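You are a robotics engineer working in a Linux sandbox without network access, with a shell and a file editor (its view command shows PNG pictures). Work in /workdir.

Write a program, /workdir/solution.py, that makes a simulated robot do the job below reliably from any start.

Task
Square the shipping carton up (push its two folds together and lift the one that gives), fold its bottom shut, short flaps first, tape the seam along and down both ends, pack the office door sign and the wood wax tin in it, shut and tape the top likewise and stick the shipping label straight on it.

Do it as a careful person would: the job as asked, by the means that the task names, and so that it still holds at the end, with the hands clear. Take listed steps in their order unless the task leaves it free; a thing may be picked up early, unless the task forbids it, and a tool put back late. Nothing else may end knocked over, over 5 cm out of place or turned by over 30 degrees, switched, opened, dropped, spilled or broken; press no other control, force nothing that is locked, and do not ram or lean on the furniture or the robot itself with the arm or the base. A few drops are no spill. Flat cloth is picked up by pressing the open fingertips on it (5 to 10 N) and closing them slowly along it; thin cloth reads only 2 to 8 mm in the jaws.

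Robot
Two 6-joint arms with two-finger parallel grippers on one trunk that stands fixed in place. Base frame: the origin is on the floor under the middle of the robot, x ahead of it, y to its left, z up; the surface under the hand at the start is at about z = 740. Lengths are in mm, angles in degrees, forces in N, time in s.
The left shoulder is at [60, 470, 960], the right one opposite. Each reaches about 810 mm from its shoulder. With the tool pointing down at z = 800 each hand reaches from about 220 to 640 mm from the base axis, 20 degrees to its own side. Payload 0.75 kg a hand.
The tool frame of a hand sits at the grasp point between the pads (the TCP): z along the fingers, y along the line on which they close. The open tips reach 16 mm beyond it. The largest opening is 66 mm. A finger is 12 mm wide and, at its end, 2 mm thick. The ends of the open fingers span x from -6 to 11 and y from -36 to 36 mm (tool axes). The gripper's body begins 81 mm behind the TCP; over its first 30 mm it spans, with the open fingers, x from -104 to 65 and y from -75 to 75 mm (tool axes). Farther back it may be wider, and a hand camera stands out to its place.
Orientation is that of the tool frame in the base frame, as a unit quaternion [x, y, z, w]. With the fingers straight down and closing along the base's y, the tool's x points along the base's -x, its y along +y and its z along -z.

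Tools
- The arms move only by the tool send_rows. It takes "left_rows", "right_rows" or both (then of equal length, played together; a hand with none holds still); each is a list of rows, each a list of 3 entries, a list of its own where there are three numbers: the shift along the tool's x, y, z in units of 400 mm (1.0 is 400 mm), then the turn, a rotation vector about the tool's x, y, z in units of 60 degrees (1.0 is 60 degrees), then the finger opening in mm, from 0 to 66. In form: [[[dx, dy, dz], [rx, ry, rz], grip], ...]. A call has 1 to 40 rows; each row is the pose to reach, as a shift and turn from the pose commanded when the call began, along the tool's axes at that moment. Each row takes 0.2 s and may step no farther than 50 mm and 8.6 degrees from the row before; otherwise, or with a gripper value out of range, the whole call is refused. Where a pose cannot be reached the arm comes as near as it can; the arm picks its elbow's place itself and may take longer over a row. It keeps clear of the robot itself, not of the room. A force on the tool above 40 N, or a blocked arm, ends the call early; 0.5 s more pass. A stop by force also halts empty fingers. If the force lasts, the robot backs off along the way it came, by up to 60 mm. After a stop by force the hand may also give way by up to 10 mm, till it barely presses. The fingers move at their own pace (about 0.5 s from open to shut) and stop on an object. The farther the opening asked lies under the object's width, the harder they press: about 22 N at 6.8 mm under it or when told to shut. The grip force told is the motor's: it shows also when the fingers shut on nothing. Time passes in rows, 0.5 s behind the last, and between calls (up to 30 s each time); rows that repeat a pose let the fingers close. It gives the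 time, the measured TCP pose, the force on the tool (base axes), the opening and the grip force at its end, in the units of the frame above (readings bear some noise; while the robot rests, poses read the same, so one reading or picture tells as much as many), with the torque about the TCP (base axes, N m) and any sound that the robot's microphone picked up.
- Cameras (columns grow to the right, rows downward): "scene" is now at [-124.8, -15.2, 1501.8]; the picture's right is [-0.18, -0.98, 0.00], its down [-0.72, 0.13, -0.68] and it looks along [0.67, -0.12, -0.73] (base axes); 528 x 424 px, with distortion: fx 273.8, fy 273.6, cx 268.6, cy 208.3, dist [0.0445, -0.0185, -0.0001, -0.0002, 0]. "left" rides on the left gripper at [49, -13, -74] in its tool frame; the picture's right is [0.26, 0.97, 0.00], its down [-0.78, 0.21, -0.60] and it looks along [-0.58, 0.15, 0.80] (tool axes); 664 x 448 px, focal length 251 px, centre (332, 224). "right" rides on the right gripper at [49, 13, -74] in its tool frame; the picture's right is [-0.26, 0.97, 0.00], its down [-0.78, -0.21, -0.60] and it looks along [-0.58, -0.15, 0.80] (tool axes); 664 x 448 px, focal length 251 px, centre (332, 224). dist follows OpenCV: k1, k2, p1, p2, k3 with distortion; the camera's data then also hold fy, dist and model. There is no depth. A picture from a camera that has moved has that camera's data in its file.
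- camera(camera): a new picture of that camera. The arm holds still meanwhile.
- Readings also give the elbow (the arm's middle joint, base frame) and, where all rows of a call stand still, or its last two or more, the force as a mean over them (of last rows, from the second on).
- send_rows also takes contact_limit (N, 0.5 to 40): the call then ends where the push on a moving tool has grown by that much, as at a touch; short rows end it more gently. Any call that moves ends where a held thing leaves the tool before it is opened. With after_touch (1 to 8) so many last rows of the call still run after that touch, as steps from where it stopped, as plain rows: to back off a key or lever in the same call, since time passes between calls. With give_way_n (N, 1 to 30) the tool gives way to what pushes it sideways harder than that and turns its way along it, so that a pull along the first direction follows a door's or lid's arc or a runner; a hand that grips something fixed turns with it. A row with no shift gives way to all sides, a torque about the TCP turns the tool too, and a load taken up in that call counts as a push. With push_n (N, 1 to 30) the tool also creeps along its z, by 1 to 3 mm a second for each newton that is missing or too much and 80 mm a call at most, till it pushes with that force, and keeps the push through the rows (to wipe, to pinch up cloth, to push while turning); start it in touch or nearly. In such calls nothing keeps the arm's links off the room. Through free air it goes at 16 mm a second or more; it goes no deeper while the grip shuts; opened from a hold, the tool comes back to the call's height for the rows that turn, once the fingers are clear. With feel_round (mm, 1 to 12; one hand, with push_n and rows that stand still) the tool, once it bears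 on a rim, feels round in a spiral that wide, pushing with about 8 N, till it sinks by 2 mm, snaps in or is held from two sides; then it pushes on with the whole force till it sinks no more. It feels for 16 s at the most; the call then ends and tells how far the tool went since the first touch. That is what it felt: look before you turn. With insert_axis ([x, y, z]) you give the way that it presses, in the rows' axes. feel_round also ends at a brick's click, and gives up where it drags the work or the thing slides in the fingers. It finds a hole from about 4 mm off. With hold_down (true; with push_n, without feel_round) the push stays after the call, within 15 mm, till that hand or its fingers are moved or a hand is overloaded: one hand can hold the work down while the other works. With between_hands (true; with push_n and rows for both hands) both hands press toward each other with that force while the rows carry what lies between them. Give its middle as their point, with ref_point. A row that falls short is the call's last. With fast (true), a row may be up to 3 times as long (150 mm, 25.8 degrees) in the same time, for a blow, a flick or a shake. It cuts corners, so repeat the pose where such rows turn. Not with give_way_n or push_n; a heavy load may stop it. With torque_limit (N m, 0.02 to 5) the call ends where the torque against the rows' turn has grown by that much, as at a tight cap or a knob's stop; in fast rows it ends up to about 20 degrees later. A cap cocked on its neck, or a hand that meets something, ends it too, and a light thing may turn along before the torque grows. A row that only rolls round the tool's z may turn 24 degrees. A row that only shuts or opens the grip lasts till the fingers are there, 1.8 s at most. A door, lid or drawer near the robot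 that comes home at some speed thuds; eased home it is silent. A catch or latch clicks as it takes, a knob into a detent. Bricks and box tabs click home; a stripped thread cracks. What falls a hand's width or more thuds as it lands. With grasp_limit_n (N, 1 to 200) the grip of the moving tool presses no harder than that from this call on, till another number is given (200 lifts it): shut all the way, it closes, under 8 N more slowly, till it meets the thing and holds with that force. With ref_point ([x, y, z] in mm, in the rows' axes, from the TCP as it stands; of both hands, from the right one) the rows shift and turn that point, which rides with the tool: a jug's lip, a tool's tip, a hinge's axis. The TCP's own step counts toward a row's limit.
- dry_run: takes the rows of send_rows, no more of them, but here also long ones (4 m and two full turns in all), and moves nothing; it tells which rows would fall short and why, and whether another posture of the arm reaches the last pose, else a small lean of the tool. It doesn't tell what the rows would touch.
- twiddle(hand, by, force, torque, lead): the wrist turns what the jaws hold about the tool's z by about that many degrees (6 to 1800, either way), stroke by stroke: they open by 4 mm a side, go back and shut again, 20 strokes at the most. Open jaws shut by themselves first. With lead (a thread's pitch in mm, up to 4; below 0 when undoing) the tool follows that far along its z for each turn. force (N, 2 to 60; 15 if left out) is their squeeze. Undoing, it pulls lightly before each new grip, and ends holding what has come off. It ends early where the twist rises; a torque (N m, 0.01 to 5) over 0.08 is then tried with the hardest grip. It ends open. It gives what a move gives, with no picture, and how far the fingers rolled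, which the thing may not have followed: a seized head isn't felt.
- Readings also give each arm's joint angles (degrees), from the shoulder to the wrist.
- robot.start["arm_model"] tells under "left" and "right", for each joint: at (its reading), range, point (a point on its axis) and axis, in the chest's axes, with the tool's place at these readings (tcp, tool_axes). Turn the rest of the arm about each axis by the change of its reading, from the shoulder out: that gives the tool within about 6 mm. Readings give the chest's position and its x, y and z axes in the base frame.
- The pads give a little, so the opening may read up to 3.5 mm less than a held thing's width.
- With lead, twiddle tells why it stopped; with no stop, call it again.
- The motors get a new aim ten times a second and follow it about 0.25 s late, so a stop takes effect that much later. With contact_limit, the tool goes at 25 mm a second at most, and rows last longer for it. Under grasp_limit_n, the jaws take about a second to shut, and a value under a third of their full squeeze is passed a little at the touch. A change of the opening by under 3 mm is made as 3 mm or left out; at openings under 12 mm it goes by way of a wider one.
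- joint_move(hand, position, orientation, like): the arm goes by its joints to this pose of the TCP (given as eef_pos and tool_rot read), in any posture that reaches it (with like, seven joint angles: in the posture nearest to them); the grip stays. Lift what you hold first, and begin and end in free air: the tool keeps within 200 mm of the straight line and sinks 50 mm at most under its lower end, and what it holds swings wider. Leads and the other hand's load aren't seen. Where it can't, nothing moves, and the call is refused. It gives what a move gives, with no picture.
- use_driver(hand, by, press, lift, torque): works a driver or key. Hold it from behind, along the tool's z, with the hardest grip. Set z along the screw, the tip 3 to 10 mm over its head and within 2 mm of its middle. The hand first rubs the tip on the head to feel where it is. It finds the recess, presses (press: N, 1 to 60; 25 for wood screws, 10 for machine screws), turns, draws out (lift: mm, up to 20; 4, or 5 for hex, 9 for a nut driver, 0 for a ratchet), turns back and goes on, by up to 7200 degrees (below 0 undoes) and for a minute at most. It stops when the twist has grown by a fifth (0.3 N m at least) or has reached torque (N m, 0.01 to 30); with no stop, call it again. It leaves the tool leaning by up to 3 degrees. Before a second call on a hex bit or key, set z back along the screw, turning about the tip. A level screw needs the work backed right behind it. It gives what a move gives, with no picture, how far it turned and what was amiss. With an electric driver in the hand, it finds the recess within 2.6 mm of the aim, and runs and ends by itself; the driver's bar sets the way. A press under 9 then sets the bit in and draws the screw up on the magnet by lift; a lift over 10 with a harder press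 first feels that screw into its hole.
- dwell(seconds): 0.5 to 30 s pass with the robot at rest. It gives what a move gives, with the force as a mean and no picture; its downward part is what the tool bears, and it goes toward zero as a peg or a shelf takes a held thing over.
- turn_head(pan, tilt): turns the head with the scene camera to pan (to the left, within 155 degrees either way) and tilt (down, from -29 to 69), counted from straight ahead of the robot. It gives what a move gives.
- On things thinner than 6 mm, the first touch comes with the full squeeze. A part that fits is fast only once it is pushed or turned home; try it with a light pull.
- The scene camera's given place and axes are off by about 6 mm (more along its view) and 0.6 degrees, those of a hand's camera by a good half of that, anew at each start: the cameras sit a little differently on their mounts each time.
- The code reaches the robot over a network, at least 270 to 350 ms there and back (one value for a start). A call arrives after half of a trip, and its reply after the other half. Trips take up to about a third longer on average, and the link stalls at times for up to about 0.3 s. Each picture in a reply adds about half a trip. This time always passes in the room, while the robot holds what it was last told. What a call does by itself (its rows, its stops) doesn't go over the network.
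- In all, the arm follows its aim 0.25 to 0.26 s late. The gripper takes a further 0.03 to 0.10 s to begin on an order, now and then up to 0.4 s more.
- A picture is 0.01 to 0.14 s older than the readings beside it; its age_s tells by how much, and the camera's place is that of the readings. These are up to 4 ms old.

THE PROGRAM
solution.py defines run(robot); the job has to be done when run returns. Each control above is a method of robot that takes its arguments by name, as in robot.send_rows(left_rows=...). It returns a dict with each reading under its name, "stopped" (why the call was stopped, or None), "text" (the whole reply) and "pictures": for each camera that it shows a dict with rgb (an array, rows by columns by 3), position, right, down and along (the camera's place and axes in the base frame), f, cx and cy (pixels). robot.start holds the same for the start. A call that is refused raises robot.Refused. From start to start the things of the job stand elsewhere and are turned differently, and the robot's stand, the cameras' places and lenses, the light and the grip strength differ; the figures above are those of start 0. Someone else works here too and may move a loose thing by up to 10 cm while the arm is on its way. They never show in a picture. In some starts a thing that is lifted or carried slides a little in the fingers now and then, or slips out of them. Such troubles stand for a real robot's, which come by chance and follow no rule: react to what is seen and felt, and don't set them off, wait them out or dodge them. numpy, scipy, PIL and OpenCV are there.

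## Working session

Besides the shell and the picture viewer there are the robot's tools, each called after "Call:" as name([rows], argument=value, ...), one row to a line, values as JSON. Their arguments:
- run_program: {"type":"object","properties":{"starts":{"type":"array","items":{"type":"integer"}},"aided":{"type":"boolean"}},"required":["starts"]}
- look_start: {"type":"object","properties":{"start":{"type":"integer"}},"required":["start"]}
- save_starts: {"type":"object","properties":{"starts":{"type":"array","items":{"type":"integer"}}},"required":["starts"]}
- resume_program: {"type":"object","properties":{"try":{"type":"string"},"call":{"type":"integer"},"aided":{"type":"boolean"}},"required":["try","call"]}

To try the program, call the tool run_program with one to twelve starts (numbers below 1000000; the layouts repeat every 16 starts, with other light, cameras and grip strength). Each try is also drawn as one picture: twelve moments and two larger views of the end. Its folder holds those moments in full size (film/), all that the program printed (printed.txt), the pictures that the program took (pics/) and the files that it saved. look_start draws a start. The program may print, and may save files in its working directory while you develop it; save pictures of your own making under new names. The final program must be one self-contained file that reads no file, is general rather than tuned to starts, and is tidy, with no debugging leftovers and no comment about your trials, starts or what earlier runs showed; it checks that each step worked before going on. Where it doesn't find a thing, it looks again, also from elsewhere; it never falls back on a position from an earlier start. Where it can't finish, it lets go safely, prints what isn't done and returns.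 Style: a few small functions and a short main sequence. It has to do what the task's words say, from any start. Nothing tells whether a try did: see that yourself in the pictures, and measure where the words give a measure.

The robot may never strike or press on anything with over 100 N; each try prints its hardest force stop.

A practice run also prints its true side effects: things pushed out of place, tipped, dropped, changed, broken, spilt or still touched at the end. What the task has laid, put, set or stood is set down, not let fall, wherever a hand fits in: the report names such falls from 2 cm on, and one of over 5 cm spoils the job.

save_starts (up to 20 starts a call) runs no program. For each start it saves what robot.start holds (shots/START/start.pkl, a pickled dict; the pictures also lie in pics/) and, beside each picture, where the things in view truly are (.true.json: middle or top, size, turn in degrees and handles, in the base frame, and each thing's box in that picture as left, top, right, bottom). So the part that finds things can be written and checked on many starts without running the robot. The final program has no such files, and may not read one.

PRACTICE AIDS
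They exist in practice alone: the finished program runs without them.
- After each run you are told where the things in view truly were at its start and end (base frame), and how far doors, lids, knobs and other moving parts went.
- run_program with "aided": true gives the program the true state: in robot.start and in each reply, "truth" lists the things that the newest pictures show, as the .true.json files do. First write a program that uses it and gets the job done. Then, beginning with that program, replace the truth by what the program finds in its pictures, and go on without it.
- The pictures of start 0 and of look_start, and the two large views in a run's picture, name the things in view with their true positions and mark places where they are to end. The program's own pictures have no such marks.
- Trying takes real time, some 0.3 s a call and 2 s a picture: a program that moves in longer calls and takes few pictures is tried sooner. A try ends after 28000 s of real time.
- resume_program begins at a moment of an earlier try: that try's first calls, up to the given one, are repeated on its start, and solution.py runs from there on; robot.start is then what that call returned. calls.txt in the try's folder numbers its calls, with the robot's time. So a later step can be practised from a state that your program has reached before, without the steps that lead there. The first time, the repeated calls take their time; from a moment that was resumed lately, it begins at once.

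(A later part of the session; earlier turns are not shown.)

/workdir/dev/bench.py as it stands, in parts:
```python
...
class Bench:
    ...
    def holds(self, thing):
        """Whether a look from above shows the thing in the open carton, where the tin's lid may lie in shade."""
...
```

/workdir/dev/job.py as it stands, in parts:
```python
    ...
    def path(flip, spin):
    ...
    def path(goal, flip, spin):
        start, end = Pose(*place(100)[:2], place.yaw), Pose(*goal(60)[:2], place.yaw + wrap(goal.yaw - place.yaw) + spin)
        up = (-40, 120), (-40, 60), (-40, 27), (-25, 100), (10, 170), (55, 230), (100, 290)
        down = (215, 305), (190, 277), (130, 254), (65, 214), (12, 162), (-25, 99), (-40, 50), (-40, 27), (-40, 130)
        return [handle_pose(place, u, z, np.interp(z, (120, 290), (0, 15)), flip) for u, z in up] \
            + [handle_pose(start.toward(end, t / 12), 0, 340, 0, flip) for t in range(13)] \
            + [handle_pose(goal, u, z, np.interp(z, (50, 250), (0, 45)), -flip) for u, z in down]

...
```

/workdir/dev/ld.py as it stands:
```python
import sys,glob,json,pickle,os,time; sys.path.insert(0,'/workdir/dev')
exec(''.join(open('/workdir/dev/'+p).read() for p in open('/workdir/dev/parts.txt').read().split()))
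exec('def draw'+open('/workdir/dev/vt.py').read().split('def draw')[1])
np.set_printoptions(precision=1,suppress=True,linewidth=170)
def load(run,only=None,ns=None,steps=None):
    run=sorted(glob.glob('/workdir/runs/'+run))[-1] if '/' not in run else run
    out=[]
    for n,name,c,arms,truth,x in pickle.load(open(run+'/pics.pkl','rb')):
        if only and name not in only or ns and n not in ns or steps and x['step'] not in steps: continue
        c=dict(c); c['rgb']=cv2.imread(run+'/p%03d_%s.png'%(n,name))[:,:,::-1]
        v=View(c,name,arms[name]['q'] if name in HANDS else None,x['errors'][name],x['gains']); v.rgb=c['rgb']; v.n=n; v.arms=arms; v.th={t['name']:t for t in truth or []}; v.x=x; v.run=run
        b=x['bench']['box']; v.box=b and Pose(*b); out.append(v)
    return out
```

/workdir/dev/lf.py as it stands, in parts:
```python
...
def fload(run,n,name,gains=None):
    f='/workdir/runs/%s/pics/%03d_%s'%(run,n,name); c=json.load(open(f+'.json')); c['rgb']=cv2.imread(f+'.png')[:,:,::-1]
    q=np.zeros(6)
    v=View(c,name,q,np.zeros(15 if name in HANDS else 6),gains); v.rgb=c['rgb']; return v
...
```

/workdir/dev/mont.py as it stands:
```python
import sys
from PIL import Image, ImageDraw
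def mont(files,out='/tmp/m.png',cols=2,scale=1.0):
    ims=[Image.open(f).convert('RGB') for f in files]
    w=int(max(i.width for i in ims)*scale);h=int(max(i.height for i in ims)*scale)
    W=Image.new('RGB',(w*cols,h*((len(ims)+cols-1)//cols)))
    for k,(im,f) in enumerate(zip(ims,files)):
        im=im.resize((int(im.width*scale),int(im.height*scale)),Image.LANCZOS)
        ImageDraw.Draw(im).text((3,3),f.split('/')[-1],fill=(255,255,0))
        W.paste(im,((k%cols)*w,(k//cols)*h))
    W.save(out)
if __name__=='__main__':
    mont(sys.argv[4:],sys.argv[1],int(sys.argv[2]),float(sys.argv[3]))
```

```bash
cd /workdir; sed -n 1230,1831p solution.py
```

```text
    bench.hover(**both(box, shear, 120, 56))
    bot.move(**both(box, shear, 46, 56))
    bot.settle(*HANDS, tolerance=4, tries=1)
    bot.grip(left=0, right=0, hold=3)
    check(min(bot.left.width, bot.right.width) > 1.5, 'a short flap was missed')
    bot.move(**together(*[both(*station) for station in lifted]), step=10, turn=4)
    bot.move(**both(goal, 90, 42), step=5)
    bot.grip(left=40, right=40)
    bot.move(**both(goal, 90, 125, 40))
    bench.box = goal


def swivel(bot, bench, goal, depth):
    """Slides and turns the standing carton on the table, with the open fingers astride two opposite corners."""
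    def at(place, gap):
        out = bearing(place.yaw - 45)
        return {h: reaching(h, place(114 * m, -79 * m) + out * m * (gap - 28),
                            frame(-out * m * cos(72) - Z * sin(72), np.cross(out, Z) * m), 66) for h, m in MIRROR.items()}

    start = bench.box.raised(-depth)
    goal = goal.at(start.o[2])
    bench.hover(**at(start.raised(140), 45))
    bot.move(**at(start.raised(5), 30))
    bot.settle(*HANDS, tolerance=4, tries=2)
    bot.move(**together(*[at(start.toward(goal, t / 6), -1) for t in range(7)]), step=8, turn=3)
    bot.move(**together(at(goal, 35), at(goal.raised(140), 55)), step=15)
    bench.box = goal


def bring(bot, bench, goal, shape, *states):
    """Gets the standing carton, in one of these states, square and to the goal. Gives the middle of its top."""
    for tolerance in 22, 25, 30, 35:
        box = bench.carton(*[(shape, state) for state in states])
        square, tube = bench.state[0] > 80, shape is inverted and max(bench.state[2::2]) < 30
        if square and box.near(goal, tolerance, 13 if tube else tolerance / 3):
            return box
        if tube:
            carry(bot, bench, goal, () if square else [*range(100, 161, 10), *[160] * 12, *range(150, 89, -10)])
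        else:
            swivel(bot, bench, goal, 72 if shape is inverted and states == (SHUT,) else 12)
    raise Trouble('the carton does not stand square in its place')


def make_square(bot, bench):
    bring(bot, bench, bench.site.turned(8), inverted, SKEW, OPEN)


def clamp(place, roll, lean, gap, squeeze=0):
    """Both hands' poses with the open fingertips at the carton's end walls, rolled about its length."""
    poses = {}
    for hand in HANDS:
        out, y = place.u * MIRROR[hand], rot(place.u, roll) @ place.v * MIRROR[hand]
        z, tip = -out * cos(lean) - Z * sin(lean), place.o + out * (114 + gap)
        R = frame(z - y * (y @ z), y)
        poses[hand] = *loaded(hand, tip - TIP * R[:, 2], R, (-out * squeeze, tip)), 66
    return poses


def roll_over(bot, bench, goal):
    """Takes the carton between both hands and sets it on its taped bottom. The tips only hold square to a wall."""
    start, high, goal = bench.box.raised(-70), goal.at(TABLE + 175), goal.at(TABLE + 70)
    bench.hover(**clamp(start.raised(90), -25, 20, 60))
    bot.move(**clamp(start.raised(8), -25, 7, 20))
    bot.settle(*HANDS, tolerance=3, tries=2)
    bot.move(**together(clamp(start, -25, 7, 0), clamp(start, -25, 7, 0, 11)), step=6, hold=1)
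    bot.move(**together(clamp(start.raised(40), -25, 7, 0, 11), clamp(high, -25, 7, 0, 11)), step=15, turn=4)
    bot.move(**together(*[clamp(high, roll, 7, 0, 11) for roll in range(-15, 156, 10)]), turn=5)
    bot.move(**clamp(goal.raised(25), 155, 7, 0, 11), step=15)
    bot.move(**clamp(goal.raised(-14), 155, 7, 0, 11), step=4)
    bot.move(**together(clamp(goal, 155, 7, 0), clamp(goal.raised(8), 155, 7, 25)), step=8)
    bot.move(**clamp(goal.raised(180), 155, 30, 70))


def turn_over(bot, bench):
    """Sets the carton on its taped bottom. Either way up it has the same outline, so the tape tells."""
    x = max(320, bench.edge + 70)
    goal = Pose(x, max(.7 * x - 275, bench.gun.outline()[:, 1].max() + 320), -90)
    bench.carton((inverted, SHUT))
    if bench.taped() > .5:
        bring(bot, bench, goal, inverted, SHUT)
        roll_over(bot, bench, goal)
        bench.box = goal
        bench.carton((inverted, SHUT))
        check(bench.taped() < .5, 'the carton has not turned over')
    bench.carton((upright, OPEN))


# ---------------------------------------------------------------- the flaps

def leaning(box, hand, lean):
    """Tool axes that lean back along the carton toward the hand's side, closing across it as far as the wrist rolls."""
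    way = bearing(-38 if hand == 'left' and -62 < box.yaw < -38 else box.yaw) * MIRROR[hand]
    return frame(-Z * cos(lean) - way * sin(lean), np.cross(Z, way))


def spread_flaps(bot, bench, shape):
    """Bends the long flaps outward with the backs of the fingers, so that a hand fits in between."""
    box = bench.carton((shape, OPEN), (shape, SPREAD))

    def at(v, z, push=0):
        return {h: reaching(h, box(0, -v * m, z), rot(box.u, 15 * m) @ leaning(box, h, 25), 0,
                            force=-(box.v * m + Z * .3) * push * (1 - .16 * m)) for h, m in MIRROR.items()}

    bench.hover(**at(55, 135))
    bot.move(**at(48, 48))
    bot.settle(*HANDS, tolerance=4, tries=1)
    bot.move(**together(at(60, 46, 4), at(88, 44, 8.3)), step=6, hold=8)
    bot.move(**together(at(55, 50), at(55, 170)), step=15)


def fold_short_flap(bot, bench, shape, hand):
    """Folds the short flap on the hand's side, the right one first, far past level, since it springs back.

    The open tube easily goes out of square. So the first flap is pushed with a finger's pad, which doesn't slip, while
    the other hand holds the opposite flap. The second one is pushed near the long flap that the other hand holds.
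    """
    if hand == 'right':
        box = bring(bot, bench, bench.site, shape, SKEW, SPREAD, HALF)
        other, grasp, axes = 'left', box(-111, 0, 44), frame(-Z, box.u)
        lane, astride, shift = 0, (44, -90), -6
    else:
        box = bring(bot, bench, bench.site, shape, HALF, FOLDED)
        other, grasp, axes = 'right', box(70, -85, 44), rot(box.u, 10) @ leaning(box, 'right', 20)
        lane, astride, shift = -45, (0, 0), 0
    out = MIRROR[hand]

    def hold(height, grip):
        return reaching(other, grasp - axes[:, 2] * height, axes, grip, 0)

    def at(u, z, lean=0, push=0, opening=0, roll=0):
        tip, R = box(u * out, np.interp(z, (12, 48), (shift, lane)), z - 8), leaning(box, hand, lean) @ rot(Z, roll)
        return reaching(hand, tip + R[:, 1] * opening / 2, R, opening, force=-box.u * out * push)

    arc = [at(112 - radius * sin(a) + 7 * cos(a), radius * cos(a) + 4 * sin(a), 13, push, *astride)
           for a, radius, push in ((0, 58, 3), (18, 58, 6), (35, 58, 6), (52, 56, 4), (70, 52, 2), (90, 48, 0))]
    bench.hover(**{hand: at(135, 130, 13, 0, *astride), other: hold(85, 48)})
    bot.move(**{hand: at(135, 60, 13, 0, *astride), other: hold(0, 48)})
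    bot.settle(*HANDS, tolerance=4, tries=2)
    bot.grip(**{other: 0}, hold=3)
    check(bot.arms[other].width > 1.5, 'a flap was missed')
    bot.move(**{hand: arc + [at(68, 2, 3, 0, astride[0]), at(68, 2, 3)]}, step=8)
    for _ in range(3):
        bot.move(**{hand: [at(72, -10), at(76, -32), at(83, -48, -3, -4)]}, step=8)
        _, aside, depth = box.local(bot.arms[hand].tip) * V(1, 1, -1)
        if depth > 32:
            break
        # The gripper's body has come down on a long flap, which tips the fingers toward that flap.
        shift -= 11 * np.sign(aside - shift)
        bot.move(**{hand: at(70, 4)}, step=10)
    bot.call('dwell', seconds=9)
    bot.move(**{hand: [at(78, -30), at(80, 5), at(80, 60), at(100, 140, 12)]}, step=20)
    bot.grip(**{other: 40})
    bot.move(**{other: hold(100, 40)})
    check(depth > 32, 'the short flap does not go down')
    bench.carton((shape, HALF), (shape, FOLDED))
    check(bench.lies_folded(hand), 'the short flap has sprung back')


def crease_long_flaps(bot, bench, shape):
    """Bends both long flaps down at once, so that they stay half shut. One that is so already goes first."""
    box = bring(bot, bench, bench.site, shape, FOLDED, AJAR)

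    def at(hand, v, z):
        lean = np.interp(v, (20, 35, 65), (42, 35, 25)) + max(z - 55, 0) / 4
        apart = np.interp(v, (20, 35, 70), (12, 0, -12))
        return reaching(hand, box(apart * MIRROR[hand], -v * MIRROR[hand], z), leaning(box, hand, lean), 0)

    def both(v, z):
        return {hand: at(hand, v, z) for hand in HANDS}

    arc = [(96, 48)] + [(75 - 50 * sin(a) + 6 * cos(a), 50 * cos(a) + 5 * sin(a) - 4) for a in (*range(0, 91, 15), 100)]
    bench.hover(**both(127, 125))
    bot.move(**together(both(138, 80), both(125, 48)))
    bot.settle(*HANDS, tolerance=5, tries=1)
    for hands in sorted([hand] for hand in HANDS if bench.creased(hand)) + [[h for h in HANDS if not bench.creased(h)]]:
        for station in arc * bool(hands):
            bot.lead(**{hand: at(hand, *station) for hand in hands})
    bot.call('dwell', seconds=4)
    bot.fly(**both(60, 150))
    bench.carton((shape, FOLDED), (shape, AJAR))
    check(all(map(bench.creased, HANDS)), 'a long flap has sprung back')


def press_shut(bot, bench):
    """Presses both creased flaps down with the left hand, astride the seam, and keeps it there."""
    box = bench.box

    def at(z, opening, push=0):
        return reaching('left', box(-55, 0, z), leaning(box, 'left', 38), opening, force=-Z * push)

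    bench.hover(left=at(130, 66))
    bot.move(left=at(58, 66))
    bot.settle('left', tolerance=3, tries=2)
    bot.move(left=[at(32, 66), at(16, 66, 8)], step=6)
    for push in 15, 18, 21:
        bot.move(left=at(-3, 44, push), step=6, hold=1)
        if box.local(bot.left.tip)[2] < 5:
            break


# ---------------------------------------------------------------- the tape gun

ROLLER = V(141.5, -50.5, 0)


def gun_grip(x):
    """The tool's axes and point in the gun's frame, from the gun's pitch, three shifts, twist and roll in the jaws."""
    return turn_by((x[5], 0, x[4])).T @ rot(Y, -x[0]) @ frame(-Z, -Y), V(x[1], x[3] - 17, x[2])


def gun_pose(origin, axes, grip):
    """The tool's pose that puts the held gun's frame there."""
    R, p = gun_grip(grip)
    return origin + axes @ p, axes @ R


def sight_grip(bot, bench):
    """Sees how the gun lies in the jaws, since it droops and may slide. True if two cameras agree on it."""
    p, R = bot.right.pose

    def held(parts):
        return lambda x: [p + (part - gun_grip(x)[1]) @ gun_grip(x)[0] @ R.T for part in parts]

    grip, _ = bot.view('right').fit('red', held(GUN_RED), bench.grip, (12, 8, 8, 1.5, 5, 2), (60, 40, 25, 12, 6, 3))
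    grip, count = bot.view('scene').fit('gun', held(GUN_BODY), grip, (3, 3, 3, 3, 2, 2), (5, 3, 2, 2))
    bench.grip = grip if count > 18 else bench.grip
    return count > 18


def take_gun(bot, bench):
    """Takes the gun by its handle. The wrist can't follow a gun that points straight away, so the hand may go askew."""
    def at(place, z, pitch=33, twist=0):
        return *gun_pose(place(0, 0, 29 + z), rot(Z, place.yaw), (pitch, -43.4, 0, 0, twist, 0)), 60

    def comfort(place, *how):
        return min(ease('right', [at(place, z, *how) for z in range(0, 160, 20)]), 6)

    def best(merit):
        return max((0, 4, -4, 8, -8, 12, -12), key=merit)

    def over(place, z):
        return at(place, z, 33, best(lambda twist: comfort(place, 33, twist)))

    gun = bench.gun
    bench.find(gun, bot.view('scene'))
    place = bench.close_in(gun, lambda place: over(place, 110))
    bot.move(right=over(place, 32))
    bot.settle('right', tolerance=2.5, tries=2)
    bot.move(right=over(place, 0), step=10)
    bot.settle('right', tolerance=3, tries=2)
    gun.take(bot)
    gun.home = gun.home or place.turned(best(lambda turn: comfort(place.turned(turn), 50)))
    bench.grip = V(42, -45, -4, 0, 0, 0)
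    bot.move(right=[over(place, 60)[:2], over(place, 280)[:2]], step=15)


def return_gun(bot, bench):
    def at(z):
        return gun_pose(bench.gun.home(0, 0, 29 + z), rot(Z, bench.gun.home.yaw), bench.grip)

    bot.fly(right=at(280))
    bot.move(right=at(90), step=20)
    sight_grip(bot, bench)
    bot.move(right=at(30), step=10)
    bot.settle('right', tolerance=4, tries=2)
    press_down(bot, 'right', 4, [at(14)] * 9)
    bench.gun.let_go(bot, 60)
    bench.gun.place = bench.gun.home
    bot.rise('right', 130)


def handle_pose(place, u, z, pitch, flip):
    axes = frame(place.u * sin(pitch) - Z * cos(pitch), place.v * flip)
    return reaching('right', place(u, 0, z), axes, ahead=0)[:2]


def turning_path(place, home):
    """The way of a hand that lets the gun hang from its handle's end, turns it round and lays it down, nose first."""
    def path(goal, flip, spin):
        start, end = Pose(*place(100)[:2], place.yaw), Pose(*goal(60)[:2], place.yaw + wrap(goal.yaw - place.yaw) + spin)
        up = (-40, 120), (-40, 60), (-40, 27), (-25, 100), (10, 170), (55, 230), (100, 290)
        down = (215, 305), (190, 277), (130, 254), (65, 214), (12, 162), (-25, 99), (-40, 50), (-40, 27), (-40, 130)
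        return [handle_pose(place, u, z, np.interp(z, (120, 290), (0, 15)), flip) for u, z in up] \
            + [handle_pose(start.toward(end, t / 12), 0, 340, 0, flip) for t in range(13)] \
            + [handle_pose(goal, u, z, np.interp(z, (50, 250), (0, 45)), -flip) for u, z in down]

    ways = [path(Pose(*home(-86, -17)[:2], home.yaw + turn), flip, spin)
            for turn in (0, 20, -20) for flip in (1, -1) for spin in (180, -180)]
    return max(ways, key=lambda way: min(ease('right', way), 6))


def turn_gun_up(bot, bench):
    """Turns the gun back if a fall has left it on its other side, where its plate hides the roll."""
    gun, handle = bench.gun, bench.handle
    bot.rest()
    if not gun.home or gun.sight(bot.view('scene'), gun.region, 290, gun.turns):
        return
    bench.find(handle)
    place = bench.close_in(handle, lambda place: (*handle_pose(place, -90, 170, 0, 1), 60))
    if search(bot.view('right'), 'gun', gun_shape, V(*place(86, 17)[:2], place.yaw), 12, [0])[0] > .15:
        return
    way = turning_path(place, gun.home)
    bot.fly(right=way[0])
    bot.move(right=way[1], step=15)
    bot.settle('right', tolerance=2.5, tries=2)
    bot.move(right=way[2], step=10)
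    handle.take(bot)
    bot.push_on(right=way[3:-1], step=10, turn=4)
    handle.let_go(bot, 60)
    bot.move(right=way[-1], step=15)


def tidy_gun(bot, bench):
    """Puts the gun back in its place, if it has come to lie elsewhere."""
    turn_gun_up(bot, bench)
    if not bench.find(bench.gun).near(bench.gun.home, 30, 12):
        take_gun(bot, bench)
        return_gun(bot, bench)
        check(bench.find(bench.gun).near(bench.gun.home, 30, 12), 'the tape gun is out of place')


class Taper:
    """Leads the gun's roller along the carton's seam."""

    def __init__(self, bot, bench):
        self.bot, self.bench, self.bias, self.slope = bot, bench, np.zeros(3), None

    def pose(self, u, z, slope, along=0, up=0):
        """The tool's pose with the roller at (u, z), pushing with (along, up), and the gun rising at that slope."""
        box = self.bench.box
        x, y = box.u * cos(slope) - Z * sin(slope), box.u * sin(slope) + Z * cos(slope)
        axes, roller = np.column_stack([x, y, np.cross(x, y)]), box(u, 0, z)
        p, R = gun_pose(roller - axes @ ROLLER, axes, self.bench.grip)
        p, R = loaded('right', p, R, (box.u * along + Z * up, roller), (Z * 5, p + (roller - p) * .42))
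        return p + box(*self.bias) - box.o, R

    def roller(self):
        (p, R), (axes, point) = self.bot.right.pose, gun_grip(self.bench.grip)
        return self.bench.box.local(p + R @ axes.T @ (ROLLER - point))

    def go(self, u, z, slope, *push, fix=(0, .7, 0), step=6, turn=3, hold=0):
        """Moves on, and takes that share of the roller's miss out of the later moves."""
        self.slope = slope
        self.bot.push_on(right=self.pose(u, z, slope, *push), step=step, turn=turn, hold=hold)
        check(self.bench.gun.still_held(self.bot), 'the tape gun has slipped from the hand')
        self.bias -= (self.roller() - V(u, 0, z)) * V(*fix)
        return self.roller()

    def leave(self):
        """Draws the gun off the carton from wherever it has got to, which tears the tape."""
        u, _, z = self.roller()
        if self.slope and self.slope < 40:
            way = (-150, z, 28), (-175, z + 10, 40), (-170, 10, 55), (-120, 70, 70)
        else:
            way = (u + 35 * np.sign(u), z + 20, self.slope or 100), (np.clip(u + 35, -120, 150), 90, 80)
        self.bot.push_on(right=[self.pose(*station) for station in way], step=15)


def hold_aside(bot, box):
    """Moves the left hand off the seam, to hold the carton down by the far flap."""
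    R, p = frame(-Z + bearing(box.yaw - 65), -bearing(box.yaw + 25)), bot.left.pose[0]
    bot.move(left=[(p + Z * 40,), (p + Z * 60 - box.u * 40 + box.v * 100,)], step=20)
    bot.fly(left=reaching('left', box(0, 62, 50), R, 0))
    bot.move(left=reaching('left', box(0, 54, 14), R))
    bot.settle('left', tolerance=3, tries=1)
    bot.move(left=reaching('left', box(0, 54, -3), R, force=-Z * 14), step=6)


def lay_tape(bot, bench, gun):
    """Rolls the tape up the far end wall, along the seam and down the near end wall, and tears it off there.

    The gun twists in the jaws under load, so the edges are found by touch: the roller springs on where a face ends.
    """
    bot.fly(right=gun.pose(185, 60, 100))
    check(sight_grip(bot, bench), 'the tape gun is not to be seen in the hand')
    gun.go(155, -38, 135, fix=(.5, .8, .8), step=20, turn=6)
    bot.heard = ''
    gun.go(122, -38, 135, -7, fix=(0, .7, .5), hold=1)
    gun.go(122, -20, 131, -7)
    wall = gun.go(122, 0, 126, -7)[0]
    check('rip' in bot.heard, 'the tape does not take')
    for z in range(12, 45, 8):
        if gun.go(122, z, 126, -7)[0] < wall - 12:
            break
    gun.bias, top = gun.bias * V(1, 1, 0) + V(wall - 112, 0, 0), 6
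    for u, slope in (80, 108), (40, 80):
        top = gun.go(u, top, slope, 0, -5)[2]
    hold_aside(bot, bench.box)
    for u, slope in (0, 75), (-45, 68), (-80, 56), (-105, 43):
        top = gun.go(u, top, slope, 0, -5)[2]
    for u in range(-118, -160, -10):
        low = gun.go(u, top, 42, 0, -5)[2]
        if low < top - 10:
            break
    gun.go(u, low - 4, 35)
    for z in np.linspace(low - 6, -55, 3):
        gun.go(-124, z, 29, 7)


def tape_shut(bot, bench, shape):
    """Folds the long flaps of the carton's upper end shut and tapes them."""
    turn_gun_up(bot, bench)
    bench.carton((shape, FOLDED), (shape, AJAR), (shape, SHUT))
    if bench.taped() == 1:
        return
    if not all(map(bench.creased, HANDS)):
        crease_long_flaps(bot, bench, shape)
    bring(bot, bench, bench.taping_site.turned(-4), shape, AJAR, SHUT)
    press_shut(bot, bench)
    bench.carton((shape, SHUT), clear=False)
    check(bench.lies_shut(), 'the long flaps are not shut')
    check(bench.box.near(bench.taping_site, 35, 12), 'the carton has slid out of the reach of the gun')
    take_gun(bot, bench)
    gun = Taper(bot, bench)
    try:
        lay_tape(bot, bench, gun)
    finally:
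        gun.leave()
    bot.rise('left', 120)
    return_gun(bot, bench)
    bench.carton((shape, SHUT))
    check(bench.taped() == 1, 'the tape does not cover the seam')


# ---------------------------------------------------------------- the label

def label_grasp(label, style, back=0, up=0, pitch=20):
    """The left hand's pose at a label's near end: the fingers nearly level, askew by the style's angle, either way up."""
    askew, flip = style
    way = bearing(label.yaw + askew)
    return reaching('left', label(-43, -.47 * askew, up) - way * back, rot(label.v, pitch) @ frame(way, Z * flip))[:2]


def take_label(bot, bench, spot):
    """Pinches the end of the label that stands out from the feeder, and peels the label off."""
    def merit(style):
        poses = [label_grasp(place, style, *how) for place in (label.place.at(FEEDER), spot) for how in ((45, 90), (0, 0))]
        return min(ease('left', poses), 12) - abs(style[0]) / 10

    def at(place, *how):
        return label_grasp(place.at(FEEDER), label.style, *how)

    label = bench.label
    bench.find(label)
    label.style = max(((askew, flip) for askew in range(-45, 46, 15) for flip in (-1, 1)), key=merit)
    place = bench.close_in(label, lambda place: (*at(place, 45, 90), 30))
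    bot.move(left=at(place, 40))
    bot.settle('left')
    bot.move(left=at(place), step=8)
    bot.settle('left', tries=2)
    bot.grip(left=0, hold=3)
    label.held = True
    bot.move(left=[at(place, back, up) for back, up in ((0, 15), (5, 40), (30, 90), (30, 150))], step=6)


def label_twist(bot, bench, spot):
    """Sees the label hang from the fingers, and tells how far it has turned in them."""
    x, y, z = bot.left.tip
    hanging = label_shape(z + 2, 30, (5, 94))
    seen, count = bot.view('scene').fit('paper', hanging, V(x, y, spot.yaw), (15, 15, 20), (8, 6, 4, 3, 2))
    bench.label.held = count > 6
    check(bench.label.held, 'the label is not in the hand')
    return seen[2] - spot.yaw if abs(seen[2] - spot.yaw) > 4 else 0


def return_label(bot, bench):
    def at(*how):
        return label_grasp(bench.label.place.at(FEEDER), bench.label.style, *how)

    bot.fly(left=at(0, 130))
    bot.move(left=at(0, 4), step=8)
    bench.label.let_go(bot, 20)
    bot.move(left=[at(45, 4), at(60, 130)], step=8)


def press_label(bot, place, stations):
    """Presses the label on at these stations along it, and stays on the last."""
    def at(u, z, push=0):
        return reaching('right', place(u, 0, z), leaning(place, 'right', 10), 0, force=-Z * push)

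    if place.local(bot.right.tip)[2] > 40:
        bot.fly(right=at(stations[0], 80))
    for u in stations:
        bot.move(right=at(place.local(bot.right.tip)[0], 26), step=15)
        bot.move(right=[at(u, 26), at(u, 0, 5)], step=8, hold=1)


def lay_label(bot, bench):
    """Lays the label's far end on the carton, and holds it there while the left hand draws its finger off the glue."""
    label = bench.label
    box = bench.box if label.held else bring(bot, bench, bench.taping_site, upright, SHUT)
    spot, twist = Pose(*box(0, 33)[:2], box.yaw, box.o[2]), 0
    if not label.held:
        take_label(bot, bench, spot)

    def held(up, pitch, back=0):
        sag = 100 - np.sqrt(100 ** 2 - min(up, 60) ** 2)
        p, R = label_grasp(Pose(*spot(sag)[:2], spot.yaw, spot.o[2]), label.style, back, up, pitch)
        return p, rot(Z, -twist) @ R

    bench.hover(left=held(130, 15))
    bot.move(left=held(75, 15))
    bot.settle('left', tolerance=3)
    twist = label_twist(bot, bench, spot)
    bot.move(left=held(75, 15))
    label.held = False
    bot.move(left=[held(45, 15), held(25, 20), held(0, 26)], step=6)
    press_label(bot, spot, (45, 20, 0))
    bot.grip(left=12)
    bot.move(left=held(5, 26, 35), step=6)
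    bot.move(left=held(80, 26, 110), step=15)
    press_label(bot, spot, (-24, -46))


def stick_label(bot, bench):
    bench.carton((upright, SHUT))
    place = bench.labelled()
    if place:
        press_label(bot, place, (46, 0, -24, -46))
    else:
        lay_label(bot, bench)
    bot.rise('right', 100)
    bench.carton((upright, SHUT))
    place = bench.labelled()
    check(place and place.near(bench.box, 70, 5), 'the label is not straight on the carton')


# ---------------------------------------------------------------- the job

TRIES = 4


def back_off(bot, bench, hand):
    """Lets go of the carton, and takes the hand up and out of the work."""
    arm = bot.arms[hand]
    if not any(thing.hand == hand and thing.still_held(bot) for thing in bench.things):
        bot.push_on(**{hand: (None, None, max(arm.grip, 30))}, hold=2)
    p, R = arm.pose
    out = p - R[:, 2] * 30 + Z * 20
    bot.push_on(**{hand: [(p + Z * 10, R), (out,), reaching(hand, V(*out[:2], max(out[2], 1030)), R, ahead=0)]}, step=15)


def withdraw(bot, bench, for_good):
    """Gets both hands clear, and sets down what they hold. The label stays in the hand for another try."""
    try:
        for hand in HANDS:
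            back_off(bot, bench, hand)
        if bench.gun.held:
            return_gun(bot, bench)
        if bench.label.held and for_good:
            return_label(bot, bench)
        for thing in bench.sign, bench.tin:
            if thing.held:
                bot.fly(left=thing.carried(thing.place, 260))
                set_down(bot, thing, thing.place)
        bot.rest()
    except Trouble as trouble:
        print('On the way out:', trouble)


def persist(bot, bench, step, *args):
    """Tries a step a few times, each time from a fresh look. True if it worked."""
    for attempt in range(1, TRIES + 1):
        try:
            step(bot, bench, *args)
            return True
        except Trouble as trouble:
            print('Trouble:', trouble)
            withdraw(bot, bench, attempt == TRIES)
    return False


def plan(bench):
    return [('calibrate the arms and cameras', calibrate),
            ('find the things', survey),
            ('make room', make_room),
            ('open the carton', erect),
            ('square it up', make_square),
            ('spread its long bottom flaps', spread_flaps, inverted),
            ('fold the first short bottom flap', fold_short_flap, inverted, 'right'),
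            ('fold the second short bottom flap', fold_short_flap, inverted, 'left'),
            ('shut and tape the bottom', tape_shut, inverted),
            ('put the tape gun back', tidy_gun),
            ('turn the carton over', turn_over),
            ('spread its long top flaps', spread_flaps, upright),
            ('pack the door sign', pack, bench.sign, 1),
            ('pack the wax tin', pack, bench.tin, -1),
            ('fold the first short top flap', fold_short_flap, upright, 'right'),
            ('fold the second short top flap', fold_short_flap, upright, 'left'),
            ('shut and tape the top', tape_shut, upright),
            ('put the tape gun back again', tidy_gun),
            ('stick the label on', stick_label)]


def run(robot):
    bot = Bot(robot)
    bench = Bench(bot)
    steps = plan(bench)
    while steps and persist(bot, bench, *steps[0][1:]):
        steps.pop(0)
    print('Not done: ' + ', '.join(step[0] for step in steps) if steps else 'Done.')
```

```bash
cd /workdir; cat runs/093_start71/printed.txt | tail -30; ls runs/093_start71/pics | grep png | tail -40 | tr '\n' ' '; python3 dev/mont.py /tmp/m.png 2 1 runs/093_start71/pics/{411,419,439,459}_left.png
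```

```text
Trouble: the wax tin is not in the carton
Trouble: the wax tin is not to be seen
Trouble: the wax tin is not to be seen
Trouble: the wax tin is not to be seen
Not done: pack the wax tin, fold the first short top flap, fold the second short top flap, shut and tape the top, put the tape gun back again, stick the label on
341_scene.png 344_scene.png 356_scene.png 357_scene.png 358_scene.png 361_scene.png 368_scene.png 369_scene.png 371_left.png 382_scene.png 390_left.png 392_scene.png 393_scene.png 395_left.png 403_scene.png 411_left.png 417_scene.png 419_left.png 421_scene.png 423_left.png 425_left.png 427_left.png 429_left.png 431_left.png 437_scene.png 439_left.png 441_scene.png 443_left.png 445_left.png 447_left.png 449_left.png 451_left.png 457_scene.png 459_left.png 461_scene.png 463_left.png 465_left.png 467_left.png 469_left.png 471_left.png 
```

View /tmp/m.png

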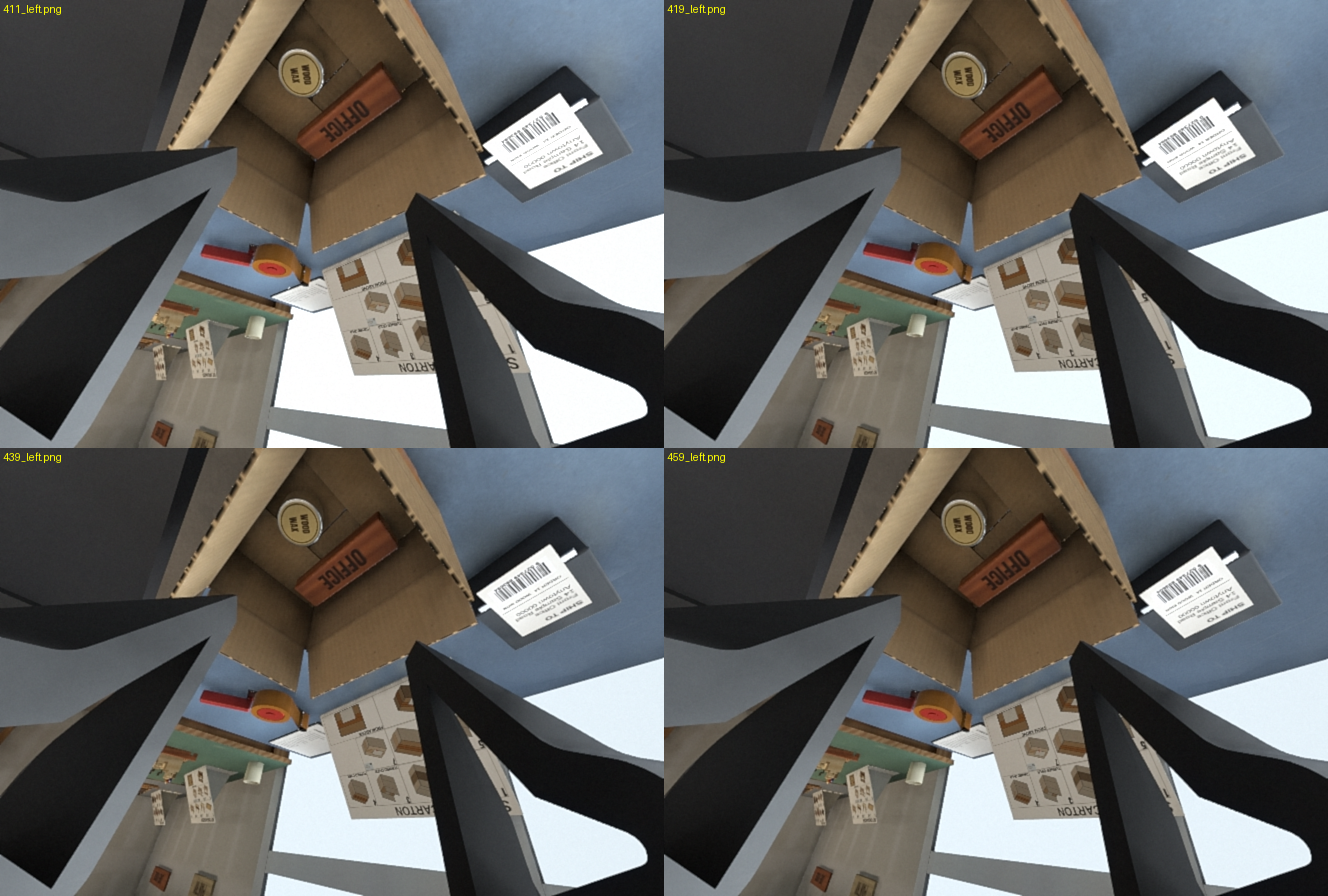

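```bash
cd /workdir/dev; cat lf.py; cat mk.py; cat > h1.py <<'E'
from lf import *
import glob,os,sys
import numpy as np, cv2
for n in (390,411,419,439):
    v=fload('093_start71',n,'left')
    print(n, v.gains)
    im=cv2.imread('../runs/093_start71/pics/%03d_left.png'%n)[:,:,::-1].astype(float)
    for name,(x,y) in dict(lid=(312,72),lid2=(292,62),floor=(270,90),floor2=(330,40),wall=(380,160)).items():
        p=im[y-2:y+3,x-2:x+3].reshape(-1,3).mean(0); r,g,b=p*v.gains
        print('  ',name,p.round(),'warm %.3f red %.3f light %.0f'%((r-b)/(r+b+20),(r-g)/(r+g+20),(r+g+b)/3))
E
python3 h1.py
```

```text
from ld import *
def fload(run,n,name,gains=None):
    f='/workdir/runs/%s/pics/%03d_%s'%(run,n,name); c=json.load(open(f+'.json')); c['rgb']=cv2.imread(f+'.png')[:,:,::-1]
    q=np.zeros(6)
    v=View(c,name,q,np.zeros(15 if name in HANDS else 6),gains); v.rgb=c['rgb']; return v
class FB:
    def __init__(s,v): s.v=v
    def rest(s): pass
    def view(s,n): return s.v
import sys,glob,pickle,base64,os
# mk.py LAST [run call] | mk.py final | mk.py x.py run call   (x.py defines exp(bot,bench); call is a picture or step mark)
a=sys.argv[1:]
open('/workdir/solution.py','w').write('def run(robot): raise SystemExit("build failed")')
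parts=[p for p in open('/workdir/dev/parts.txt').read().split()]
src=''.join(open('/workdir/dev/'+p).read() for p in parts+['dbg.py']*(a[0]!='final'))
if a[0].endswith('.py'): src+='\n'+open('/workdir/dev/'+a[0]).read()
elif a[0]!='final': src+='\nLAST=%s\n'%a[0]
if len(a)>1:
    run=sorted(glob.glob('/workdir/runs/'+a[1]+'*'))[-1]; n=int(a[2])
    st=pickle.load(open(run+'/states.pkl','rb')).get(n)
    if st is None:
        ps=pickle.load(open(run+'/pics.pkl','rb')); _,name,c,arms,truth,x=[p for p in ps if p[0]==n][0]
        gains={p[1]:p[5]['gains'] for p in ps if p[5]['gains'] is not None}
        st=pickle.dumps((arms,x['errors'],gains,x['bench'],n,x['step']))
    src+='\nRESUME=%r\n'%base64.b64encode(st).decode()
    print(run)
open('/workdir/solution.py','w').write(src); compile(src,'s','exec')
390 [1. 1. 1.]
   lid [99. 79. 55.] warm 0.237 red 0.101 light 77
   lid2 [89. 70. 48.] warm 0.239 red 0.104 light 68
   floor [87. 68. 46.] warm 0.247 red 0.105 light 66
   floor2 [78. 62. 42.] warm 0.244 red 0.102 light 60
   wall [91. 71. 50.] warm 0.234 red 0.106 light 70
411 [1. 1. 1.]
   lid [157. 135.  88.] warm 0.237 red 0.069 light 126
   lid2 [141. 121.  79.] warm 0.239 red 0.068 light 113
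   floor [86. 67. 45.] warm 0.251 red 0.107 light 66
   floor2 [75. 58. 38.] warm 0.254 red 0.110 light 57
   wall [103.  82.  58.] warm 0.232 red 0.104 light 80
419 [1. 1. 1.]
   lid [148. 127.  83.] warm 0.244 red 0.073 light 118
   lid2 [136. 117.  77.] warm 0.234 red 0.070 light 109
   floor [83. 65. 43.] warm 0.254 red 0.110 light 63
   floor2 [80. 63. 43.] warm 0.240 red 0.104 light 62
   wall [102.  81.  57.] warm 0.237 red 0.107 light 79
439 [1. 1. 1.]
   lid [142. 121.  79.] warm 0.250 red 0.075 light 113
   lid2 [129. 111.  73.] warm 0.243 red 0.072 light 104
   floor [79. 62. 42.] warm 0.254 red 0.107 light 60
   floor2 [75. 60. 41.] warm 0.239 red 0.101 light 58
   wall [99. 78. 55.] warm 0.241 red 0.105 light 77
```

```bash
cd /workdir/dev; cat ld.py; cat > h1.py <<'E'
from lf import *
import glob,os,sys
import numpy as np, cv2
for run in sorted(glob.glob('../runs/093_start*')+glob.glob('../runs/091_start*')):
    r=os.path.basename(run)
    fs=sorted(glob.glob(run+'/pics/*_left.png'))
    n=int(os.path.basename(fs[1])[:3]) if fs[0].endswith('000_left.png') else int(os.path.basename(fs[0])[:3])
    g=fload(r,n,'left').gains
    print(r,n,g.round(3))
E
python3 h1.py
```

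```text
import sys,glob,json,pickle,os,time; sys.path.insert(0,'/workdir/dev')
exec(''.join(open('/workdir/dev/'+p).read() for p in open('/workdir/dev/parts.txt').read().split()))
exec('def draw'+open('/workdir/dev/vt.py').read().split('def draw')[1])
np.set_printoptions(precision=1,suppress=True,linewidth=170)
def load(run,only=None,ns=None,steps=None):
    run=sorted(glob.glob('/workdir/runs/'+run))[-1] if '/' not in run else run
    out=[]
    for n,name,c,arms,truth,x in pickle.load(open(run+'/pics.pkl','rb')):
        if only and name not in only or ns and n not in ns or steps and x['step'] not in steps: continue
        c=dict(c); c['rgb']=cv2.imread(run+'/p%03d_%s.png'%(n,name))[:,:,::-1]
        v=View(c,name,arms[name]['q'] if name in HANDS else None,x['errors'][name],x['gains']); v.rgb=c['rgb']; v.n=n; v.arms=arms; v.th={t['name']:t for t in truth or []}; v.x=x; v.run=run
        b=x['bench']['box']; v.box=b and Pose(*b); out.append(v)
    return out
091_start48 2 [1. 1. 1.]
091_start49 2 [1.1 1.  1. ]
091_start50 2 [1. 1. 1.]
091_start51 2 [1. 1. 1.]
091_start52 2 [1. 1. 1.]
091_start53 2 [1. 1. 1.]
091_start54 2 [1. 1. 1.]
091_start55 2 [1. 1. 1.]
091_start56 2 [0.9 1.  1.1]
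091_start57 2 [1. 1. 1.]
091_start58 2 [1. 1. 1.]
091_start59 2 [1. 1. 1.]
093_start60 2 [1. 1. 1.]
093_start61 2 [1. 1. 1.]
093_start62 2 [1. 1. 1.]
093_start63 2 [1. 1. 1.]
093_start64 2 [1. 1. 1.]
093_start65 2 [1. 1. 1.]
093_start66 2 [1. 1. 1.]
093_start67 2 [1. 1. 1.]
093_start68 2 [0.9 1.  1.1]
093_start69 2 [1. 1. 1.]
093_start70 2 [1. 1. 1.]
093_start71 2 [1. 1. 1.]
```

```bash
cd /workdir/dev; cat > h1.py <<'E'
from lf import *
import glob,os,sys
np.set_printoptions(precision=3)
out={}
for run in sorted(glob.glob('../runs/093_start*')+glob.glob('../runs/091_start*')):
    r=os.path.basename(run)
    fs=sorted(glob.glob(run+'/pics/*_left.png'))
    g=fload(r,2,'left').gains
    hs=[]
    for f in fs:
        c=json.load(open(f[:-3]+'json')); n=int(os.path.basename(f)[:3])
        p=np.array(c['position'])
        if n>150 and p[1]<80 and p[2]>1050: hs.append(n)
    print(r,g,hs); out[r]=hs
json.dump(out,open('/tmp/holds.json','w'))
E
python3 h1.py
```

```text
091_start48 [0.964 0.993 1.035] []
091_start49 [1.077 0.985 0.961] []
091_start50 [0.972 0.992 1.03 ] []
091_start51 [0.987 1.002 1.009] []
091_start52 [1.03  0.992 0.986] []
091_start53 [1.007 0.984 1.009] []
091_start54 [1.041 0.997 0.974] []
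091_start55 [1. 1. 1.] []
091_start56 [0.95 0.99 1.05] []
091_start57 [1.041 0.997 0.974] []
091_start58 [1.    1.003 0.997] []
091_start59 [0.98  0.994 1.021] []
093_start60 [1.044 1.005 0.965] []
093_start61 [1.013 0.992 0.997] []
093_start62 [1.016 0.991 0.996] []
093_start63 [1.028 1.003 0.977] []
093_start64 [1.03  0.982 0.994] []
093_start65 [1.041 0.989 0.981] []
093_start66 [1.008 0.996 0.997] []
093_start67 [0.992 0.984 1.02 ] []
093_start68 [0.905 0.997 1.089] []
093_start69 [0.971 0.99  1.032] []
093_start70 [1.001 0.996 1.003] []
093_start71 [1.046 0.986 0.98 ] []
```

```bash
cd /workdir/dev; for n in 371 390 395 411 419; do python3 -c "
import json;c=json.load(open('../runs/093_start71/pics/${n}_left.json'));print($n,c['position'],c['along'])"; done; cat ../runs/093_start71/calls.txt | sed -n 385,412p | cut -c1-150
```

```text
371 [364.4, 319.4, 926.8] [0.6884, 0.2339, -0.6866]
390 [238.7, 91.8, 1089.7] [0.4905, -0.6207, -0.6117]
395 [282.4, 430.0, 929.4] [0.2057, -0.7558, -0.6216]
411 [239.8, 90.5, 1089.5] [0.4913, -0.6195, -0.6122]
419 [235.3, 95.0, 1093.3] [0.5016, -0.6138, -0.6095]
385 954.2 s camera
386 956.8 s send_rows
387 957.1 s camera
388 959.4 s send_rows
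389 959.8 s camera
390 962.1 s send_rows
391 962.6 s camera
392 966.1 s send_rows
393 966.6 s camera
394 968.8 s send_rows
395 969.2 s camera
396 970.9 s send_rows
397 972.8 s send_rows
398 974.4 s send_rows
399 976.2 s send_rows
400 979.6 s send_rows
401 980.1 s camera
402 985.4 s send_rows
403 985.7 s camera
404 990.9 s send_rows
405 991.3 s camera
406 994.0 s send_rows
407 994.4 s camera
408 996.7 s send_rows
409 997.2 s camera
410 999.6 s send_rows
411 1000.0 s camera
412 1003.6 s send_rows
```

```bash
cd /workdir/dev; cat > h1.py <<'E'
from lf import *
import glob,os,sys
np.set_printoptions(precision=3)
out={}; tiles=[]
for run in sorted(glob.glob('../runs/093_start*')+glob.glob('../runs/091_start*')):
    r=os.path.basename(run)
    fs=sorted(glob.glob(run+'/pics/*_left.png'))
    g=fload(r,2,'left').gains
    hs=[]
    for f in fs:
        c=json.load(open(f[:-3]+'json')); n=int(os.path.basename(f)[:3])
        p=np.array(c['position'])
        if n>150 and 40<p[1]<140 and p[2]>1070 and p[0]<330: hs.append(n)
    out[r]=hs
    for n in hs[:3]:
        v=fload(r,n,'left',g)
        # intersect: ray grid round the picture's carton floor
        im=v.rgb[0:200,200:460].copy()
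        red=None
        rgb=cv2.GaussianBlur(v.rgb.astype(np.float32),(0,0),.6)*g
        rr,gg,bb=rgb.transpose(2,0,1); red=(rr-gg)/(rr+gg+20)
        m=np.clip((red[0:200,200:460]-.03)/.12,0,1)*255
        t=np.hstack([im[:,:,::-1],np.dstack([m]*3).astype(np.uint8)]).copy()
        cv2.putText(t,'%s %d'%(r[-2:],n),(2,195),0,.5,(0,255,255),1)
        tiles.append(cv2.resize(t,None,fx=.5,fy=.5,interpolation=cv2.INTER_AREA))
    print(r,g,hs)
json.dump(out,open('/tmp/holds.json','w'))
while len(tiles)%6: tiles.append(tiles[0]*0)
cv2.imwrite('/tmp/m.png',np.vstack([np.hstack(tiles[i:i+6]) for i in range(0,len(tiles),6)]))
E
python3 h1.py
```

```text
091_start48 [0.964 0.993 1.035] [423, 445]
091_start49 [1.077 0.985 0.961] [399, 420]
091_start50 [0.972 0.992 1.03 ] [387, 411]
091_start51 [0.987 1.002 1.009] []
091_start52 [1.03  0.992 0.986] [410, 431]
091_start53 [1.007 0.984 1.009] []
091_start54 [1.041 0.997 0.974] [398, 422]
091_start55 [1. 1. 1.] [389, 410]
091_start56 [0.95 0.99 1.05] [398, 430, 459, 480]
091_start57 [1.041 0.997 0.974] [405, 429]
091_start58 [1.    1.003 0.997] [446, 470]
091_start59 [0.98  0.994 1.021] [379, 403]
093_start60 [1.044 1.005 0.965] []
093_start61 [1.013 0.992 0.997] [434, 494]
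093_start62 [1.016 0.991 0.996] [438, 462]
093_start63 [1.028 1.003 0.977] [400, 422]
093_start64 [1.03  0.982 0.994] [524, 545]
093_start65 [1.041 0.989 0.981] [395, 419]
093_start66 [1.008 0.996 0.997] [412, 433]
093_start67 [0.992 0.984 1.02 ] [398, 422]
093_start68 [0.905 0.997 1.089] [393, 414]
093_start69 [0.971 0.99  1.032] [401, 425]
093_start70 [1.001 0.996 1.003] [401, 423]
093_start71 [1.046 0.986 0.98 ] [390, 411, 419, 439, 459]
```

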